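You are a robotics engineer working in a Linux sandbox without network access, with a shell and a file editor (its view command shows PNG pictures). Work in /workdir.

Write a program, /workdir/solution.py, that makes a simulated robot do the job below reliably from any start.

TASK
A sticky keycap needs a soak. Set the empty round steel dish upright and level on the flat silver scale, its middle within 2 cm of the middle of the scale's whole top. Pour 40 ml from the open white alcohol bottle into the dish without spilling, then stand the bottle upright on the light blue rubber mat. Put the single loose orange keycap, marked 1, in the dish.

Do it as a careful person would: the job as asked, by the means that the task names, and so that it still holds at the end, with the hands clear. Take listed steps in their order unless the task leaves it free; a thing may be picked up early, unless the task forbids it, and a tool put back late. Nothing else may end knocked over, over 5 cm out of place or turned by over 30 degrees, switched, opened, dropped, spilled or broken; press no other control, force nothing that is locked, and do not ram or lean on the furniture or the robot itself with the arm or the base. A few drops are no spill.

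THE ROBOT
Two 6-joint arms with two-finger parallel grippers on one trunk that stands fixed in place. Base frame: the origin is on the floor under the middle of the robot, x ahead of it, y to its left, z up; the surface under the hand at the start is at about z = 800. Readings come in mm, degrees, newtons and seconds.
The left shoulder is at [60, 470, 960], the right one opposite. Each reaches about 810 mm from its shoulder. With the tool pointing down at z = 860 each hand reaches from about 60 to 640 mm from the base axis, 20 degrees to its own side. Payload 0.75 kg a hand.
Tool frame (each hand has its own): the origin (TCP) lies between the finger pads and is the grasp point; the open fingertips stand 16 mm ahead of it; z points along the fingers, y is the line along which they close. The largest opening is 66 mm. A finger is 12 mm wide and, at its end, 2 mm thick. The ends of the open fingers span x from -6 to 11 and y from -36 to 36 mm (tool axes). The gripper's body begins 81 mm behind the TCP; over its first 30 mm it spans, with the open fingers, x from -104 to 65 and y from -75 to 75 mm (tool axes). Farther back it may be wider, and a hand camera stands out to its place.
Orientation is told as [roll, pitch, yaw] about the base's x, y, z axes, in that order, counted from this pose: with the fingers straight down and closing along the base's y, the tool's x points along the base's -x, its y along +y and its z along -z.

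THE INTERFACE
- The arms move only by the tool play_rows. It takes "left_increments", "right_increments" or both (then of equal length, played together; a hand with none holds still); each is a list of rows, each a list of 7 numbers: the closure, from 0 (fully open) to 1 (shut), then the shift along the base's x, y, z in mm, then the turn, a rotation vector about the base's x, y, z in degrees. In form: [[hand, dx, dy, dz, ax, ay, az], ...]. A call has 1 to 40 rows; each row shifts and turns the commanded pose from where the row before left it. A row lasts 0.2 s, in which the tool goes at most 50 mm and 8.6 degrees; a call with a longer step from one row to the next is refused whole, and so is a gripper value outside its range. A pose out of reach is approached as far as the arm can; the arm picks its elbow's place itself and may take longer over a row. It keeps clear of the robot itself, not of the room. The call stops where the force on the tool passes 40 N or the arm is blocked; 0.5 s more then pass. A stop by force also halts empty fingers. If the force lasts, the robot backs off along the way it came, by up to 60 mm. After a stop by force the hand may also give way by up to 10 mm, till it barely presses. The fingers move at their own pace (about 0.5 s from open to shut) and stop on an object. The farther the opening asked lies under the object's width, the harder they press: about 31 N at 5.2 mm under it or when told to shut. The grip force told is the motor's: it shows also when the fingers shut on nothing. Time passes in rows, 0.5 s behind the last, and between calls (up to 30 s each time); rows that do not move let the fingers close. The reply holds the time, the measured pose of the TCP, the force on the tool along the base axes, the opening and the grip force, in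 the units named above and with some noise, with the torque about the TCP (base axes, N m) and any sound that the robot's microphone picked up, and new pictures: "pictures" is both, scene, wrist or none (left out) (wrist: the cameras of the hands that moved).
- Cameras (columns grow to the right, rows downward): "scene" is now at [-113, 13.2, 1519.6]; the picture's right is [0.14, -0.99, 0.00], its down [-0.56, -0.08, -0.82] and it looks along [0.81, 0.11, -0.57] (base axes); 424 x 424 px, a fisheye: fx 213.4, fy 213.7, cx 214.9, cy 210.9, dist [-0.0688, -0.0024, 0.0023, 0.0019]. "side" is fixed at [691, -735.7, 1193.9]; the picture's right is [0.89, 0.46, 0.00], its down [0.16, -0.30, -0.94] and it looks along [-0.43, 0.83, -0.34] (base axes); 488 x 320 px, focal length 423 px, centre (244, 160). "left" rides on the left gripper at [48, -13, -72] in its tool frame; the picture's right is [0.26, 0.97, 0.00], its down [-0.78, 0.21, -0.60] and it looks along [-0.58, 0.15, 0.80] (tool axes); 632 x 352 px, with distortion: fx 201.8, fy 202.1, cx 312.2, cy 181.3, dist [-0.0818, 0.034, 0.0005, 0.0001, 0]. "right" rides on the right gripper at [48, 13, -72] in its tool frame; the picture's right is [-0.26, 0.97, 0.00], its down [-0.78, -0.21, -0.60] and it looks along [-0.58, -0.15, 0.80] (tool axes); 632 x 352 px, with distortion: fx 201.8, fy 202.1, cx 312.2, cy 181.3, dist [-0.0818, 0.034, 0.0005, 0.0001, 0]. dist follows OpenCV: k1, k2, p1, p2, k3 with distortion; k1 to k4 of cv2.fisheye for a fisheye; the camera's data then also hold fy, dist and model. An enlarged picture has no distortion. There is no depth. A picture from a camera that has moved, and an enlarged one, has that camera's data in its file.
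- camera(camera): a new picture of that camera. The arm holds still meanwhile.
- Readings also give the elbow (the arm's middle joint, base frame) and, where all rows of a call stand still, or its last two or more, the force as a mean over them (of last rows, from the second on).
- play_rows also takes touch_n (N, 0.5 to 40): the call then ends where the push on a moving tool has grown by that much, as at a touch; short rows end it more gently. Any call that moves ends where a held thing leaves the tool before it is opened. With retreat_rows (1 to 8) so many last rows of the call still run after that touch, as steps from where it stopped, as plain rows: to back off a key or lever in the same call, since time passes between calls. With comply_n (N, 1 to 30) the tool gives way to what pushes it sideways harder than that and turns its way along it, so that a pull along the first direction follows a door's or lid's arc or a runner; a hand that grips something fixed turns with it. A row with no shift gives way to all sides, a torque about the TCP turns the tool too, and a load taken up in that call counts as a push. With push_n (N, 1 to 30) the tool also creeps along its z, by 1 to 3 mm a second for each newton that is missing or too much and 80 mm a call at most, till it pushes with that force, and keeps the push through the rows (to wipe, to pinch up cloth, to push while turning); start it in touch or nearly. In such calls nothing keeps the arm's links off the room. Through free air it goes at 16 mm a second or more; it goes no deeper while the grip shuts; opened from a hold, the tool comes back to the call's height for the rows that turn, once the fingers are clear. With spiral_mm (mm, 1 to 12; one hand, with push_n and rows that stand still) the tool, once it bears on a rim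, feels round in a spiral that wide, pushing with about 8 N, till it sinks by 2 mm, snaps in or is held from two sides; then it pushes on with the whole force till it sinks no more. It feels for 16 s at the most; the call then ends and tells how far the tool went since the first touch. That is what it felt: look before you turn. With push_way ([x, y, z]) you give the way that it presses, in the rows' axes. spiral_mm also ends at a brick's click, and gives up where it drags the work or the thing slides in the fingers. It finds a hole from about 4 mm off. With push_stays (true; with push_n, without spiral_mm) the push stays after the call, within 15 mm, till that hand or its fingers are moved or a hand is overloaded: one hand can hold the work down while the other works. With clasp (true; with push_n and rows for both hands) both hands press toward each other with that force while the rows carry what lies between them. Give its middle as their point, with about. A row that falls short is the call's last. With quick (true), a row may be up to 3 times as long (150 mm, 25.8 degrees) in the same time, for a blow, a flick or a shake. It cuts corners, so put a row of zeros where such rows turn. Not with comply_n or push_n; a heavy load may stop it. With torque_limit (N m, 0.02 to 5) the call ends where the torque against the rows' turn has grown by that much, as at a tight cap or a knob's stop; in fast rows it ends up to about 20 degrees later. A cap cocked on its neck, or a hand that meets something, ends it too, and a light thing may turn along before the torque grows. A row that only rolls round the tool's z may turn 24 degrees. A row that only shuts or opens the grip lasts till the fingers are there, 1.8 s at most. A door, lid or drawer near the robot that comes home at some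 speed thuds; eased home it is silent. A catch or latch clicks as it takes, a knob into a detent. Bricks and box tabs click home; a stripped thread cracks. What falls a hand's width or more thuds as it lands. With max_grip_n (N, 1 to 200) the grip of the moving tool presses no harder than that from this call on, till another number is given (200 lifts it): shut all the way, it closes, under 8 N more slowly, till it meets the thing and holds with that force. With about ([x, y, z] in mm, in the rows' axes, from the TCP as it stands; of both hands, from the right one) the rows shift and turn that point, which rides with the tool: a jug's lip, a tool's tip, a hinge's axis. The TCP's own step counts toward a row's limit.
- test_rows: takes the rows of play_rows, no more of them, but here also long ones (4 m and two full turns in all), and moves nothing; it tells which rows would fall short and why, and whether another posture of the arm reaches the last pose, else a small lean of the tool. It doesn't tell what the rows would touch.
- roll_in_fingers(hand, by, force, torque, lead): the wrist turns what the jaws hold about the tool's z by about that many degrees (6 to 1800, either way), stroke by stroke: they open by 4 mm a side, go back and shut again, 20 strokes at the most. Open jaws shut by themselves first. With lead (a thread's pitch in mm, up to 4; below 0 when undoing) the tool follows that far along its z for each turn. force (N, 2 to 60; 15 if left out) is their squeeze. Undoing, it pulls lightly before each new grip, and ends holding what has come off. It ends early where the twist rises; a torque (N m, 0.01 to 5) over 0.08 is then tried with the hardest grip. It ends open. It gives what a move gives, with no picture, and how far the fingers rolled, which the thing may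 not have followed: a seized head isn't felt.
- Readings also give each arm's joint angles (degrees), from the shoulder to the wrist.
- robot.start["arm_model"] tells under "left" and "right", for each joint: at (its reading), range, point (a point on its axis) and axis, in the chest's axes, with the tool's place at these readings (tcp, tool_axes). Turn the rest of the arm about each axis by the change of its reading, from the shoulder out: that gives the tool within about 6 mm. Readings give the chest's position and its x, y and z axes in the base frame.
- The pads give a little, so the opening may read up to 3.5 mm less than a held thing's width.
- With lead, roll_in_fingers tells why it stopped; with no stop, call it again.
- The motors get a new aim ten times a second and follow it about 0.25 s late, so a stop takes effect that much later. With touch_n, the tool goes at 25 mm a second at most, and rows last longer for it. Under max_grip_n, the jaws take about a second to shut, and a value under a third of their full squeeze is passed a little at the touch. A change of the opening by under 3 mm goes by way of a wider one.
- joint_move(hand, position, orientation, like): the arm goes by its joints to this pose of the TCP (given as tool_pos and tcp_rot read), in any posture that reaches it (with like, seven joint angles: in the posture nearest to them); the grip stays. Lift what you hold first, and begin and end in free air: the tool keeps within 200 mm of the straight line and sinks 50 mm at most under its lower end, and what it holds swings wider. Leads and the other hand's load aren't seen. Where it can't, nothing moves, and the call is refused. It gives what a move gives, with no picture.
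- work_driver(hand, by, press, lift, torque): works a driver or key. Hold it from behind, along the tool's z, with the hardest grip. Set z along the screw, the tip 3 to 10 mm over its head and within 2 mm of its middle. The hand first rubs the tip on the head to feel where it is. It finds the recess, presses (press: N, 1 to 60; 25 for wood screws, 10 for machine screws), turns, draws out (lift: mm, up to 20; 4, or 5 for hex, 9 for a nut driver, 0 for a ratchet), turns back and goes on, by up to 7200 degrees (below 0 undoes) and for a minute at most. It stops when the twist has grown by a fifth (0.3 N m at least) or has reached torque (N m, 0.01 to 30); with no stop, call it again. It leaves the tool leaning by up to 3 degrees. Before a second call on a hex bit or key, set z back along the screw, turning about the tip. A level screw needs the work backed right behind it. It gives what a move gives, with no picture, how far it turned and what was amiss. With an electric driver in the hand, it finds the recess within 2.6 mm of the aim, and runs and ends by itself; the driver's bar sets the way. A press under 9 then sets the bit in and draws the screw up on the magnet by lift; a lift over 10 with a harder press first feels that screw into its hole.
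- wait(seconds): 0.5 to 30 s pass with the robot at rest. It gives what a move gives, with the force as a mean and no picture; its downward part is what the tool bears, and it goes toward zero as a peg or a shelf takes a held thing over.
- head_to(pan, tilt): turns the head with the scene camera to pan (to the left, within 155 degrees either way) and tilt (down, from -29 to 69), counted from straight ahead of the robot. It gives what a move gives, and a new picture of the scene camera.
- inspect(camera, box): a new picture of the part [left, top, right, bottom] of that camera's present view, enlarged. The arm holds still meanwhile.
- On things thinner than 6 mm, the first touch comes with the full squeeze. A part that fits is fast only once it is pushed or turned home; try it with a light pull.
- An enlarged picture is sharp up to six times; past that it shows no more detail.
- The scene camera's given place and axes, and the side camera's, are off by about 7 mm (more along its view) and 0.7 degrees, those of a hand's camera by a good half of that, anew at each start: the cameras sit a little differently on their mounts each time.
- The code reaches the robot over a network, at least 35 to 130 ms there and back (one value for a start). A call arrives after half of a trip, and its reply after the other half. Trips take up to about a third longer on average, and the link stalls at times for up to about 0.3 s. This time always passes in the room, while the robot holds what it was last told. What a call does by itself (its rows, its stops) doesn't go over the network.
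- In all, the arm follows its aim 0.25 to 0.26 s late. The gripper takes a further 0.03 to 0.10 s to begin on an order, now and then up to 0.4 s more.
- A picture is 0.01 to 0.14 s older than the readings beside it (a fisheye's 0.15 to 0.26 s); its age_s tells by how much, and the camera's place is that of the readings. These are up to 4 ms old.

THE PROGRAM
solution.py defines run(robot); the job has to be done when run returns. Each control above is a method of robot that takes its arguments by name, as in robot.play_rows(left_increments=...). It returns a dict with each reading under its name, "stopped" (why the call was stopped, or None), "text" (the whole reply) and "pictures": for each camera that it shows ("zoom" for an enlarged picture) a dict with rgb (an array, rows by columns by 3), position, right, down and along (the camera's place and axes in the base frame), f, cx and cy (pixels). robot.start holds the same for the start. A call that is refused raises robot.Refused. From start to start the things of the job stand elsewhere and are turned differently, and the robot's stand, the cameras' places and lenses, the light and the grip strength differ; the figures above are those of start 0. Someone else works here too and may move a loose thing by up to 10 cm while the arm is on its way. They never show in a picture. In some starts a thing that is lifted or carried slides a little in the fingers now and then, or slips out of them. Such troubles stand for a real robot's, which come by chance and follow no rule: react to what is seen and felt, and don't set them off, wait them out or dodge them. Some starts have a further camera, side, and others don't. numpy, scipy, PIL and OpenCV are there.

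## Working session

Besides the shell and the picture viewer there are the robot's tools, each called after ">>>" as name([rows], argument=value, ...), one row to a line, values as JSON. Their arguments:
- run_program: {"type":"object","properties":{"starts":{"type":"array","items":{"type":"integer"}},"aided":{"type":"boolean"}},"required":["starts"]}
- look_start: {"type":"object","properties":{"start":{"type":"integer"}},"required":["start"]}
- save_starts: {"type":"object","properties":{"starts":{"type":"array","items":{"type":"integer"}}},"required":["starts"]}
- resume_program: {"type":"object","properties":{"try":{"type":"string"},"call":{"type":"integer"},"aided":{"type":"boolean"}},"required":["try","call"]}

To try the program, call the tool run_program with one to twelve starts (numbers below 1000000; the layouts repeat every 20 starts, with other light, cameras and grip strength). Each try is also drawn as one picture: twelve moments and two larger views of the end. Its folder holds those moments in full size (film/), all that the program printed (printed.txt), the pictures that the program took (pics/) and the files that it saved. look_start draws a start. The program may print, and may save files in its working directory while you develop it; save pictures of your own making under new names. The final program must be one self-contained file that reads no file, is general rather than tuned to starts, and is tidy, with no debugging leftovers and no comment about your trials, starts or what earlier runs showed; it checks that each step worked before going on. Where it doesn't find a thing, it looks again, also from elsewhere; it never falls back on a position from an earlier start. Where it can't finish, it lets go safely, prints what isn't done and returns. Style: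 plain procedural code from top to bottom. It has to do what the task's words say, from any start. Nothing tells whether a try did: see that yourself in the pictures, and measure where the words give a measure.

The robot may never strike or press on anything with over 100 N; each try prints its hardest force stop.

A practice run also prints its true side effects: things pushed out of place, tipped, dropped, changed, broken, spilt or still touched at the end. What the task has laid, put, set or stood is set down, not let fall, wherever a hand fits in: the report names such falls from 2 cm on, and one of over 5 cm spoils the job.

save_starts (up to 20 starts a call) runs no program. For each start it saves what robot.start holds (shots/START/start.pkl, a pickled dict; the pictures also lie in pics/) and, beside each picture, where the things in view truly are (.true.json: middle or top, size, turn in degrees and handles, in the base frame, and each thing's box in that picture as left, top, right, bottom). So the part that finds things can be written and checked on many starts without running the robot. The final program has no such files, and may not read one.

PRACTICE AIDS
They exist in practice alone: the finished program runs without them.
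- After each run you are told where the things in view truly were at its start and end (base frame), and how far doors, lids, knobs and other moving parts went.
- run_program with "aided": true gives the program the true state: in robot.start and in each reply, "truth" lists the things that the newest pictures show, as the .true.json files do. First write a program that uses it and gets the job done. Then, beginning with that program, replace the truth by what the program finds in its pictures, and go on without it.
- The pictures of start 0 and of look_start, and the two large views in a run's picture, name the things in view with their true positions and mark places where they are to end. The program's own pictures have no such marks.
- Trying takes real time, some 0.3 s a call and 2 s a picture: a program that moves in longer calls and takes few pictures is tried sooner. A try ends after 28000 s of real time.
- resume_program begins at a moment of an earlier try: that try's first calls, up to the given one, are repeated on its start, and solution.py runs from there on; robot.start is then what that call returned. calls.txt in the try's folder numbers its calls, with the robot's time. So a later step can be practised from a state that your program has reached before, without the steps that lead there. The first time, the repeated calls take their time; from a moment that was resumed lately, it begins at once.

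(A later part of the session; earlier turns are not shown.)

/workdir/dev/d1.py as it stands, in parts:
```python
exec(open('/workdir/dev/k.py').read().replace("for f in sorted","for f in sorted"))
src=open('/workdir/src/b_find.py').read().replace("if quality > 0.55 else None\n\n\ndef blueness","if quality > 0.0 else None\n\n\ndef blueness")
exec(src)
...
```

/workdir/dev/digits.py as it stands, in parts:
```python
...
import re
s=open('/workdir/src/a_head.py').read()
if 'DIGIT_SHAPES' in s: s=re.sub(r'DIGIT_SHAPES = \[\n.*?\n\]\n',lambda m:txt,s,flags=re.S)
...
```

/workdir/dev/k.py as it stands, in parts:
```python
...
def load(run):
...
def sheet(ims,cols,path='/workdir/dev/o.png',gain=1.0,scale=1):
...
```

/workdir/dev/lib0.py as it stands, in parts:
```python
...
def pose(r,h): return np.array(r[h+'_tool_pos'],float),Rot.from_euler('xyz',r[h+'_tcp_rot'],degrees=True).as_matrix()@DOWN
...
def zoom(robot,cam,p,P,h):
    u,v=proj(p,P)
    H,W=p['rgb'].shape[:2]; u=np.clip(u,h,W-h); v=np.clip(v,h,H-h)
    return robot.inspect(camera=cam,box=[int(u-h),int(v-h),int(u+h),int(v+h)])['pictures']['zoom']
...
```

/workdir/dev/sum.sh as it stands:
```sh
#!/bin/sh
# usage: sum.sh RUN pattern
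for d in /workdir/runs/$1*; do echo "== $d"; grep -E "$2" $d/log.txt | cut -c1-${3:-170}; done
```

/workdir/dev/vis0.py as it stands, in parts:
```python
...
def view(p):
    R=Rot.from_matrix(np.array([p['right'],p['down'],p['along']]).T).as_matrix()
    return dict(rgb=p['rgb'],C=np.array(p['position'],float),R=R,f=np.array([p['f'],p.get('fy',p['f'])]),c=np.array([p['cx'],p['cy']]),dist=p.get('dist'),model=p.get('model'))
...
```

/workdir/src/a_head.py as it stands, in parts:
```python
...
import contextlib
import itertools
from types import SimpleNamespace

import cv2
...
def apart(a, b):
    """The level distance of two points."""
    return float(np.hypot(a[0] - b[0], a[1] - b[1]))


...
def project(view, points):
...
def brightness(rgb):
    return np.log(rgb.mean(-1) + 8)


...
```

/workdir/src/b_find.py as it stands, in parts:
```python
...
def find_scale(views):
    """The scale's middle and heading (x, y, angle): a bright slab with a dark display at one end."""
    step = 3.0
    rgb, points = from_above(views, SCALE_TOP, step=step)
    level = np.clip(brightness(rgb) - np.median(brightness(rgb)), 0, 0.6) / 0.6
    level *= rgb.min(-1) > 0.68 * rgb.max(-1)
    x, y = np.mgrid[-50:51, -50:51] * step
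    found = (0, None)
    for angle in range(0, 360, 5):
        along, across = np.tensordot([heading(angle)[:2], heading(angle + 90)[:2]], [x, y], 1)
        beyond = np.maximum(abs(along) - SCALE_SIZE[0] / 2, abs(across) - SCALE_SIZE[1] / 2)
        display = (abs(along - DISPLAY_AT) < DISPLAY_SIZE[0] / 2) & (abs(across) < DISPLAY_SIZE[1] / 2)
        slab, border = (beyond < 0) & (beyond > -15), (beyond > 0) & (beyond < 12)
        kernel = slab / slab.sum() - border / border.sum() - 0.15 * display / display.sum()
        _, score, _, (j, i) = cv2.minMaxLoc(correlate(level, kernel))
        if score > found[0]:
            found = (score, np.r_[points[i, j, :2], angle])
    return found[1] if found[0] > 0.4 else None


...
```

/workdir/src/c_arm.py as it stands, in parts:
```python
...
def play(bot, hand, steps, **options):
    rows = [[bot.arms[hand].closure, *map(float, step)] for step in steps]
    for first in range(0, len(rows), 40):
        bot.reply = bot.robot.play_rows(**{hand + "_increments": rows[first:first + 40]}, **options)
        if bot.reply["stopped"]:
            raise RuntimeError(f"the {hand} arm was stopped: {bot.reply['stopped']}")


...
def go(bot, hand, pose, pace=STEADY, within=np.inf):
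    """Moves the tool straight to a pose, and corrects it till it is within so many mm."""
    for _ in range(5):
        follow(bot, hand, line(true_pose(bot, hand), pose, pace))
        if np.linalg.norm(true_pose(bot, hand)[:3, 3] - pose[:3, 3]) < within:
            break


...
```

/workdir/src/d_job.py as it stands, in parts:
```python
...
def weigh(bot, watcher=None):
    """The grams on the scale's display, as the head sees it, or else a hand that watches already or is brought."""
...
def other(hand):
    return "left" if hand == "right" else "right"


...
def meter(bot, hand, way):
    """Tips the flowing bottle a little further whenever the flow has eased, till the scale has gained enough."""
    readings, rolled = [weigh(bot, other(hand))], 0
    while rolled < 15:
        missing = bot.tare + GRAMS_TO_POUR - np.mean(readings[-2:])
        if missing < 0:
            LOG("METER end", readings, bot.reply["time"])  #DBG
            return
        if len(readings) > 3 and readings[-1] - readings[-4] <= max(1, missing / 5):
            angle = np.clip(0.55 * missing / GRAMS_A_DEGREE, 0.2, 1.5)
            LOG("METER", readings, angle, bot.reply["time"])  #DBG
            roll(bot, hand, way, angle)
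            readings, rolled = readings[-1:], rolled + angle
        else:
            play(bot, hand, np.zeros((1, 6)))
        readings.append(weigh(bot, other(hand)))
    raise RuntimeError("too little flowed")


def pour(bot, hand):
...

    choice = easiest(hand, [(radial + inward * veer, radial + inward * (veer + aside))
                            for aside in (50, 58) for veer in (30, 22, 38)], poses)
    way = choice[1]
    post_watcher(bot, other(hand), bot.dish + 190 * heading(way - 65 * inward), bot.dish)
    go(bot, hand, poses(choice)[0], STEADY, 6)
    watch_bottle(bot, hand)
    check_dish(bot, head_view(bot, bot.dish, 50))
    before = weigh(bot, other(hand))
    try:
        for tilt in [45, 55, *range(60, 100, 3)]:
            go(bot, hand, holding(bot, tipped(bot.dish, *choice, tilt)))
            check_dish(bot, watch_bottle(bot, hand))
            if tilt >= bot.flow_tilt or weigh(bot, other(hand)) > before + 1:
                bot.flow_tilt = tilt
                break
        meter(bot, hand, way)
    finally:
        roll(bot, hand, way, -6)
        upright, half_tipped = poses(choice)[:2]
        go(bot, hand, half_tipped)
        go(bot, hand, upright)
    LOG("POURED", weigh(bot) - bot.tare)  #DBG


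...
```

```bash
cd /workdir && dev/sum.sh 015 'GRAMS|POURED|TROUBLE|METER end' 120 | paste -s -d' ' | sed 's/== /\n/g'; grep -n -A200 'search keycap' runs/015_start52/log.txt | cut -c1-190 | grep -v 'swing lowest' | head -70
```

```text
/workdir/runs/015_start45 METER end [68, 68, 69, 71, 72] 194.80 POURED 33 GRAMS 34 304.10 
/workdir/runs/015_start46 METER end [71, 72] 191.60 POURED 31 GRAMS 32 303.80 
/workdir/runs/015_start47 METER end [69, 69, 70, 71, 72] 215.00 POURED 31 GRAMS 32 324.70 
/workdir/runs/015_start48 METER end [68, 69, 70, 70, 71, 72] 183.90 POURED 31 GRAMS 32 296.20 
/workdir/runs/015_start49 METER end [71, 72] 181.70 POURED 30 GRAMS 32 290.00 
/workdir/runs/015_start50 METER end [71, 72] 204.20 POURED 31 GRAMS 32 315.40 
/workdir/runs/015_start51 METER end [71, 71, 72] 187.40 POURED 32 GRAMS 33 300.60 
/workdir/runs/015_start52 METER end [70, 71, 73] 204.90 POURED 32 TROUBLE the right arm was stopped: stopped in row 14 (right hand): the held thing left the tool; the commanded pose is n GRAMS 34 366.60
165:search keycap [ 336.7 -204.8  800.    -1.7] None [0.78]
166-right fingers 40 40.20 0.10
168-right t 274.00 rows 29 to [ 336.9 -200.8  897.5] miss [ -6.3  -2.2 -11.2  -0.6   1.2  -0.3] F [1.2 3.2 6.5] j [ 44.   9. 110.  -0.  57. -44.] w 40.20 
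169-right look [  9.6 -12.2   2.5  -0.6  -4.2  -1. ] offset [ 9.4 -5.7 -0.5] [1.2 3.3 0.6]
170-take keycap 0 [ 336.7 -204.8  800.    -1.7] [ 337.  -204.6  800.    -0.9] [0.89]
171-right t 276.90 rows 3 to [ 337.1 -200.6  897.5] miss [ 2.6 -1.1 -1.2 -0.1 -0.1 -0.4] F [-10.6 -11.3  -1.8] j [ 44.  11. 108.   4.  60. -47.] w 40.20 
172-right look [-0.1 -0.5 -0.5 -0.1  0.1 -0.2] offset [ 9.2 -6.2 -0.9] [1.1 3.4 0.8]
173-take keycap 0 [ 337.  -204.6  800.    -0.9] [ 336.9 -204.5  800.     0.9] [0.89]
174-right t 280.40 rows 5 to [ 337.  -200.5  847.5] miss [-1.3  0.1  1.9 -0.1  0.1  0. ] F [3.1 2.4 7.3] j [ 44.  16. 111.   4.  51. -47.] w 40.20 
175-right look [-0.6  0.2 -0.   0.2  0.2  0.4] offset [ 8.7 -6.  -0.9] [0.9 3.2 0.4]
176-take keycap 1 [ 336.9 -204.5  800.     0.9] [ 336.8 -204.5  800.    -0.9] [0.91]
177-right t 283.60 rows 4 to [ 337.  -200.5  817.5] miss [-0.1  1.3  0.6  0.1 -0.   0.1] F [1.5 2.  6.6] j [ 44.  20. 113.   4.  46. -47.] w 40.20 
178-right look [-0.5  0.3 -0.1  0.1  0.1  0.2] offset [ 8.2 -5.7 -1. ] [0.8 3.1 0.2]
179-take keycap 2 [ 336.8 -204.5  800.    -0.9] [ 337.2 -204.7  800.    -0.9] [0.91]
180-right fingers 0 16.40 29.00
181-right t 291.00 rows 17 to [ 336.6 -199.2  895.4] miss [-0.1  0.   1.3  0.3 -0.1 -0.2] F [-1.9 -1.2 -9.8] j [ 44.  11. 108.   3.  59. -46.] w 16.40 
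182-right look [ 0.9 -0.4 -0.2 -0.3 -0.3 -0.6] offset [ 9.1 -6.1 -1.3] [1.1 3.4 0.8]
183-true ([331.0, -201.0, 883.0], 3, [878.0, 888.0])
184-check dish [ 0.5 -0.3  0. ] 0.94
185-TROUBLE the right arm was stopped: stopped in row 14 (right hand): the held thing left the tool; the commanded pose is now the measured one
187-left t 298.20 rows 6 to [ 250.  480. 1120.] miss [ 4.  -0.5 -7.5 -0.2  2.1 -0. ] F [ 0.9 -2.7  6.6] j [  8. -32. 108.  -2. 104.   2.] w 65.50 
188-right fingers 40 40.20 0.00
189-right t 302.10 rows 8 to [341.3 -62.2 962.1] miss [ 1.4  0.3 14.5  1.3 -1.2 -0. ] F [-0.1 -1.4 -8.5] j [ 56.  24.  75.   2.  74. -18.] w 40.20 
191-right t 308.20 rows 26 to [ 250. -480. 1120.] miss [ 3.1  1.3 19.9 -0.8 -1.4 -0.2] F [9.2 2.3 7.8] j [ -3. -34. 109.   1. 102.  -3.] w 40.20 
192-check scale [ 0. -0. -0.]
193-search dish [355.5  64.4 818. ] None 0.94
194-search bottle [ 592.2 -110.9  800. ] None [0.12, 0.81, 0.16, -0.05, 0.07]
195-redness [0, 0, 0]
196:search keycap [461.7 -64.5 800.   40.2] None [0.82]
197-right fingers 40 40.20 0.00
199-right t 322.30 rows 30 to [464.7 -61.9 897.5] miss [ -7.2  -2.6 -23.1  -1.    1.2   0. ] F [-19.9 -19.5  -1.1] j [46. 47. 46.  1. 83.  5.] w 40.20 
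200-right look [-0.   0.  -0.4 -0.2 -3.3 -1. ] offset [ 9.1 -6.1 -1.6] [3.5 1.  1.7]
201-take keycap 0 [461.7 -64.5 800.   40.2] [460.2 -62.9 800.   43. ] [0.87]
202-right t 325.30 rows 3 to [463.2 -60.4 897.5] miss [ 0.6  0.6 -1.1 -0.2 -0.1 -0.1] F [-24.5 -22.7  -5.1] j [45. 50. 41.  3. 87.  3.] w 40.20 
203-right look [-0.1 -0.2 -0.6 -0.1  0.1 -0.5] offset [ 9.  -6.2 -2.2] [3.5 1.1 2.2]
204-take keycap 0 [460.2 -62.9 800.   43. ] [459.6 -63.  800.   42.1] [0.87]
205-right t 328.80 rows 5 to [462.7 -60.4 847.5] miss [-0.4 -0.5  1.6 -0.2  0.1 -0.4] F [-6.  -5.9  3.3] j [45. 52. 48.  4. 79.  2.] w 40.20 
206-right look [ 0.  -0.3  0.4  0.1  0.1  0.5] offset [ 9.  -6.6 -1.8] [3.4 1.1 1.7]
207-take keycap 1 [459.6 -63.  800.   42.1] [460.2 -62.9 800.   42.1] [0.88]
208-right t 332.10 rows 4 to [463.2 -60.3 817.5] miss [ 0.4  1.5  2.9  0.5 -0.2  0.1] F [5.3 5.6 4.9] j [45. 54. 50.  3. 75.  3.] w 40.20 
209-right t 333.30 rows 2 to [463.2 -60.3 817.5] miss [ 0.2  0.3 -0.9  0.  -0.1  0.2] F [-14.3 -14.3   2.1] j [45. 54. 50.  3. 75.  3.] w 40.20 
210-right look [-0.2 -0.  -0.   0.   0.1  0.3] offset [ 8.9 -6.6 -1.8] [3.3 1.2 1.4]
211-take keycap 2 [460.2 -62.9 800.   42.1] [460.8 -62.8 800.  -44.1] [0.87]
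212-right fingers 0 16.80 29.00
213-right t 340.70 rows 17 to [462.9 -59.6 895. ] miss [ 1.5  0.1 -3.6 -0.3  0.2  0.1] F [ 2.   2.1 -7.2] j [45. 50. 42.  3. 87.  3.] w 16.80 
214-right look [ 0.   0.2 -0.5 -0.1 -0.1 -0.8] offset [ 8.9 -6.4 -2.3] [3.5 1.2 2.2]
215-true ([452.0, -58.0, 879.0], 178, [875.0, 884.0])
216-check dish [0.5 0.  0. ] 0.94
217-right t 346.20 rows 15 to [352.4  58.8 905.5] miss [ 0.1 -2.5 -0.2  0.   0.1 -0.1] F [-15.3 -27.8  -5.2] j [61. 50. 41.  4. 78. -3.] w 16.80 
218-right look [ 0.9  0.7 -1.1 -0.4  0.7  0.5] offset [ 9.8 -5.7 -3.4] [3.  1.8 1.8]
219-true ([344.0, 58.0, 891.0], 170, [885.0, 897.0]) lean 10.00
220-right t 349.80 rows 7 to [355.   63.4 875.9] miss [ 0.2 -2.1 -0.2 -0.1  0.2  0.3] F [4.9 5.8 5.7] j [61. 51. 45.  3. 73. -3.] w 16.80 
221-right t 352.10 rows 7 to [357.1  67.2 851.3] miss [-0.4  0.9  2.2  0.4 -0.1 -0.2] F [ -8.6 -18.4   1.4] j [61. 53. 45.  3. 70. -3.] w 16.80 
222-right look [-0.4 -0.1 -0.1  0.1 -0.1  0.4] offset [ 9.4 -5.8 -3.5] [2.9 1.7 1.3]
223-true ([347.0, 69.0, 840.0], 169, [834.0, 847.0]) ([348.0, 69.0, 833.0], 0, [818.0, 849.0])
224-right fingers 24.80 25.00 0.10
225-right t 357.40 rows 8 to [349.1  55.5 931.2] miss [ 0.7  0.9 -5.4 -0.5  0.1  0.2] F [-1.  -2.8 -9.4] j [61. 46. 43.  3. 79. -2.] w 25.00 
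227-left t 359.50 rows 6 to [ 250.  480. 1120.] miss [-2.9  0.   5.1  0.3 -1.6 -0.1] F [ 1.9  2.  -8.8] j [  8. -32. 108.  -2. 104.   2.] w 65.50 
229-right t 366.60 rows 31 to [ 250. -480. 1120.] miss [ 4.7  3.  29.3 -0.2 -2.   0.1] F [10.4  1.3  8.1] j [ -5. -33. 108.   3. 104.  -5.] w 25.00 
230-check scale [ 0. -0.  0.]
231-search dish [355.2  64.6 818. ] None 0.93
232-search bottle [ 592.2 -110.9  800. ] None [0.13, 0.81, 0.17, -0.01, 0.07]
233-redness [351, 209, 115]
234-GRAMS 34 366.60
```

View /workdir/runs/015_start52/film.png

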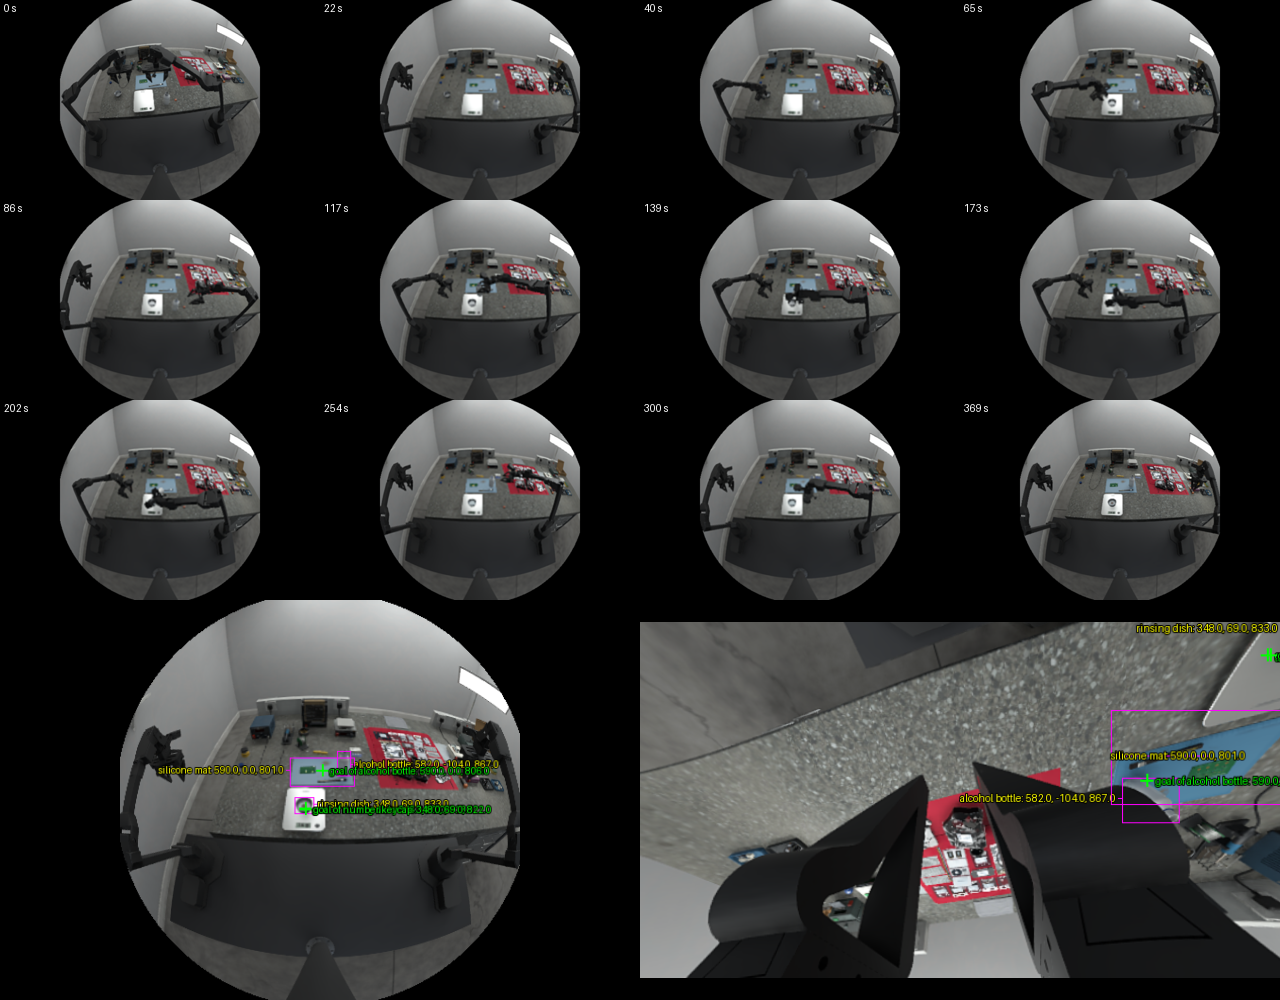

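```bash
cd /workdir && dev/sum.sh 015_start45 'METER' 120;  dev/sum.sh 015_start52 'METER' 120; dev/sum.sh 015_start49 'METER' 120; dev/sum.sh 015_start47 '^watch' 175 | cut -c7-; grep -h 'check scale' runs/015*/log.txt | sort | uniq -c | sort -rn | head -8; grep -h 'check dish' runs/015*/log.txt | awk '{print $NF}' | sort -n | awk '{a[NR]=$1} END{print a[1],a[int(NR/4)],a[int(NR/2)],a[NR]}'
```

```text
== /workdir/runs/015_start45
METER [44, 44, 44, 45] 1.50 164.40
METER [45, 45, 48, 50, 51, 52, 53] 1.50 169.40
METER [53, 53, 55, 57, 59, 60, 60, 61] 1.28 175.20
METER [61, 61, 63, 64, 64, 65, 67, 68, 68, 69, 69] 0.29 183.50
METER [69, 69, 68, 68] 0.40 186.20
METER [68, 68, 68, 68] 0.40 188.80
METER [68, 68, 68, 68] 0.40 191.40
METER end [68, 68, 69, 71, 72] 194.80
== /workdir/runs/015_start52
METER [56, 57, 57, 58] 1.50 183.90
METER [58, 59, 62, 64, 66, 67, 67, 68, 68] 0.40 192.50
METER [68, 69, 69, 69] 0.29 195.90
METER [69, 69, 69, 69] 0.29 199.20
METER [69, 69, 70, 70] 0.20 202.40
METER end [70, 71, 73] 204.90
== /workdir/runs/015_start49
METER [45, 46, 47, 47] 1.50 162.30
METER [47, 47, 48, 49] 1.50 164.90
METER [49, 50, 52, 53, 54, 55] 1.50 169.10
METER [55, 57, 59, 60, 61, 61] 1.22 173.30
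METER [61, 63, 65, 67, 68, 69, 70, 71, 71, 71] 0.20 180.70
METER end [71, 72] 181.70
rkdir/runs/015_start47
[-1.6 -5.8 -8.8 -0.5  0.   0. ] 0.76 est [ 65.3 -63.3 916.8] 2.56 true ([411.0, -45.0, 917.0], 3, [851.0, 982.0]) [346.0, 19.0, 833.0]
[11.7 -8.6  2.  -3.5 -2.  -1.5] 0.46 est [ 56.4 -47.5 903.2] 48.04 true ([401.0, -31.0, 903.0], 48, [837.0, 968.0]) [346.0, 19.0, 833.0]
[  7.1 -13.2  -0.7   3.1  -1.5   4.7] 0.45 est [ 49.4 -60.3 897. ] 54.57 true ([395.0, -25.0, 900.0], 56, [839.0, 960.0]) [346.0, 19.0, 833.0]
[-1.8  6.4  5.9 -2.6 -0.1 -3.2] 0.41 est [ 50.  -32.5 892.4] 61.84 true ([396.0, -7.0, 894.0], 62, [836.0, 951.0]) [346.0, 19.0, 833.0]
[ 0.8  5.1  1.   0.2  0.4 -0.3] 0.48 est [ 49.9 -38.3 888.5] 63.08 true ([395.0, -19.0, 888.0], 63, [832.0, 944.0]) [346.0, 19.0, 833.0]
[-0.2  1.   1.9 -1.  -0.4 -1. ] 0.48 est [ 51.  -43.2 883.8] 66.45 true ([397.0, -25.0, 883.0], 66, [830.0, 937.0]) [346.0, 19.0, 833.0]
[ 1.2  1.6  1.   0.5 -0.1  1. ] 0.53 est [ 50.8 -43.2 880.9] 68.89 true ([396.0, -26.0, 880.0], 68, [829.0, 931.0]) [346.0, 19.0, 833.0]
[-0.8 -0.2  0.1  0.5  0.5  0.1] 0.56 est [ 51.4 -45.8 878.9] 71.36 true ([397.0, -27.0, 879.0], 71, [830.0, 927.0]) [346.0, 19.0, 833.0]
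[-0.4  0.8  0.6 -0.3 -0.2 -0.4] 0.55 est [ 50.8 -45.6 880.2] 75.07 true ([397.0, -27.0, 880.0], 75, [835.0, 925.0]) [346.0, 19.0, 833.0]
[0.3 0.1 1.1 0.  0.  0. ] 0.57 est [ 51.8 -45.3 882. ] 78.30 true ([398.0, -26.0, 882.0], 78, [840.0, 924.0]) [346.0, 19.0, 833.0]
[-0.3  0.2  0.8  0.   0.   0. ] 0.55 est [ 52.  -43.7 882.7] 80.57 true ([398.0, -25.0, 883.0], 80, [843.0, 922.0]) [346.0, 19.0, 833.0]
[-16.2  15.8  -8.6   3.    2.3   0. ] 0.73 est [ 219.  -157.6  914.4] 4.29 true ([564.0, -138.0, 915.0], 4, [850.0, 981.0]) [346.0, 19.0, 833.0]
[0.5 0.9 1.5 0.  0.  0. ] 0.76 est [ 236.4 -172.5  889.1] 0.81 true ([582.0, -153.0, 890.0], 1, [825.0, 954.0]) [346.0, 19.0, 833.0]
[0.5 0.9 1.  0.  0.  0. ] 0.69 est [ 235.8 -173.1  866.8] 0.35 true ([581.0, -154.0, 867.0], 1, [803.0, 932.0]) [346.0, 19.0, 833.0]
     11 check scale [ 0.  0. -0.]
      8 check scale None
      5 check scale [-0. -0. -0.]
      5 check scale [ 0. -0. -0.]
      4 check scale [0. 0. 0.]
      4 check scale [-0.  -0.1  0. ]
      3 check scale [ 0. -0.  0.]
      1 check scale [-0.  0. -0.]
0.45 0.55 0.59 0.95
```

```bash
cd /workdir && ls runs/015_start45/pics | head -60 | tr '\n' ' '; grep -n -m3 -B1 -A1 'inspect' runs/015_start45/calls.txt | head; sed -n '30,50p' runs/015_start45/calls.txt | tr '\n' ';'
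```

```text
000_left.json 000_left.png 000_right.json 000_right.png 000_scene.json 000_scene.png 000_side.json 000_side.png 001_left.json 001_left.png 004_left.json 004_left.png 005_right.json 005_right.png 008_right.json 008_right.png 009_scene.json 009_scene.png 010_zoom.json 010_zoom.png 011_zoom.json 011_zoom.png 012_zoom.json 012_zoom.png 013_zoom.json 013_zoom.png 014_zoom.json 014_zoom.png 015_zoom.json 015_zoom.png 016_zoom.json 016_zoom.png 017_zoom.json 017_zoom.png 018_zoom.json 018_zoom.png 019_zoom.json 019_zoom.png 023_left.json 023_left.png 026_left.json 026_left.png 029_left.json 029_left.png 033_left.json 033_left.png 039_left.json 039_left.png 042_left.json 042_left.png 043_zoom.json 043_zoom.png 046_left.json 046_left.png 053_zoom.json 053_zoom.png 054_zoom.json 054_zoom.png 055_zoom.json 055_zoom.png 7-7 14.8 s head_to
8:8 14.8 s inspect
9:9 14.9 s inspect
10:10 14.9 s inspect
11-11 15.0 s inspect
30 40.9 s play_rows;31 42.2 s play_rows;32 43.0 s play_rows;33 48.0 s play_rows;34 48.8 s play_rows;35 49.4 s inspect;36 51.0 s play_rows;37 52.5 s play_rows;38 53.2 s play_rows;39 55.1 s play_rows;40 57.6 s play_rows;41 63.4 s play_rows;42 65.3 s play_rows;43 65.4 s inspect;44 65.4 s inspect;45 65.5 s inspect;46 65.5 s inspect;47 65.5 s inspect;48 65.6 s inspect;49 65.7 s inspect;50 65.7 s inspect;
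```

```bash
cd /workdir && cat > dev/s1.py <<'E'
exec(open('/workdir/dev/k.py').read())
import json
ims=[]
for d in sorted(glob.glob('/workdir/runs/015*'))[:4]:
    f=[f for f in sorted(glob.glob(d+'/pics/*zoom.png')) if int(f.split('/')[-1][:3])>22][0]
    ims.append(cv2.resize(cv2.imread(f)[...,::-1],(300,300)))
sheet(ims,4)
E
python3 dev/s1.py
```

```text
(no output)
```

View /workdir/dev/o.png

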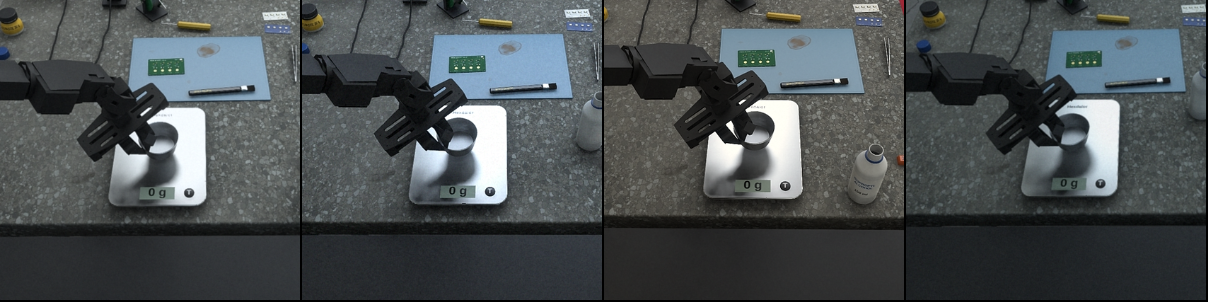

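```bash
cd /workdir && cat > dev/k1.py <<'E'
exec(open('/workdir/dev/k.py').read())
R=load('015_start52'); ims=[]
for r in R:
    if r.tag=='look' and r.hand=='right':
        T={t['name']:t for t in r.truth}
        if 'number keycap' in T and apart(T['number keycap']['centre'],r.pose[:3,3])<30:
            k=T['number keycap']; c=project(r.view,np.array(k['centre'])+[8,-5,0])
            ims.append(cv2.resize(cv2.getRectSubPix(r.view['rgb'],(100,100),tuple(c)),(250,250),interpolation=cv2.INTER_CUBIC)); print(k['centre'],k['tilt'],k['yaw'],end='; ')
sheet(ims,5)
E
python3 dev/k1.py
```

```text
[330.0, -200.0, 804.0] 0 -90.0; [330.0, -200.0, 804.0] 0 -90.0; [330.0, -200.0, 804.0] 0 -90.0; [330.0, -200.0, 804.0] 0 -90.0; [330.0, -200.0, 804.0] 0 -90.0; [331.0, -201.0, 883.0] 3 -92.0; [450.0, -58.0, 804.0] 180 132.0; [450.0, -58.0, 804.0] 180 132.0; [450.0, -58.0, 804.0] 180 132.0; [450.0, -58.0, 804.0] 180 132.0; [452.0, -58.0, 879.0] 178 130.0; [344.0, 58.0, 891.0] 170 152.0; [347.0, 69.0, 840.0] 169 151.0; 
```

View /workdir/dev/o.png

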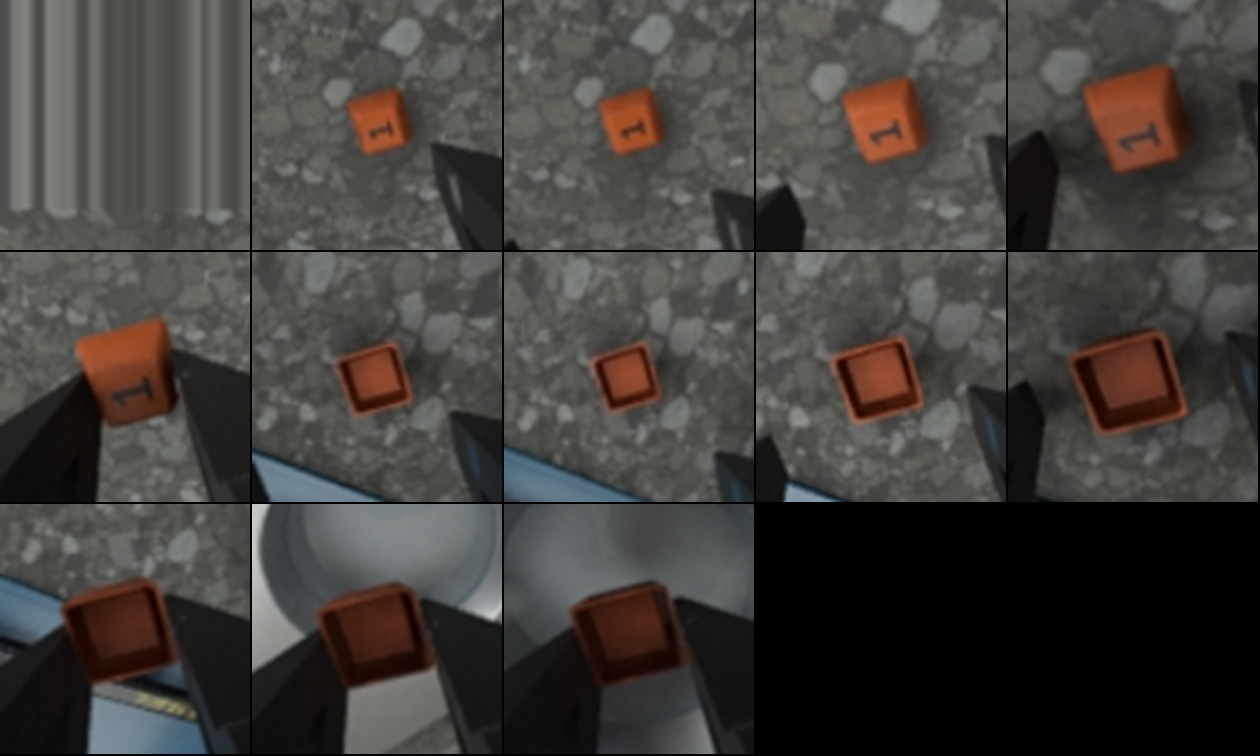

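```bash
cd /workdir && python3 - <<'E'
p='/workdir/src/b_find.py'; s=open(p).read()
s=s.replace('np.clip(brightness(rgb) - np.median(brightness(rgb)), 0, 0.6) / 0.6','np.clip(brightness(rgb) - np.median(brightness(rgb[rgb.any(-1)])), 0, 0.6) / 0.6')
open(p,'w').write(s)
p='/workdir/src/a_head.py'; s=open(p).read()
s=s.replace('import itertools\n','import itertools\nimport time\n')
open(p,'w').write(s)
p='/workdir/src/d_job.py'; s=open(p).read()
s=s.replace('''if len(readings) > 3 and readings[-1] - readings[-4] <= max(1, missing / 5):''','''if len(readings) > 7 and readings[-1] - readings[-8] <= max(1, missing / 5):''')
s=s.replace('''        else:
            play(bot, hand, np.zeros((1, 6)))
        readings.append''','''        else:
            time.sleep(0.3)
        readings.append''')
s=s.replace('''    before = weigh(bot, other(hand))
    try:''','''    arm, before = bot.arms[hand], weigh(bot, other(hand))
    when_upright = arm.offset, arm.twist
    try:''')
s=s.replace('''        go(bot, hand, half_tipped)
''','''        go(bot, hand, half_tipped)
        arm.offset, arm.twist = when_upright
''')
open(p,'w').write(s)
E
dev/build.sh
cat > dev/rep.sh <<'E'
#!/bin/sh
for d in /workdir/runs/$1*; do echo "$(basename $d) $(grep -E 'GRAMS|POURED|TROUBLE|METER end' $d/log.txt | sed 's/the commanded pose is now the measured one//' | cut -c1-130 | paste -s -d'|')"; done
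E
chmod +x dev/rep.sh
```

```text
1213 solution.py
```

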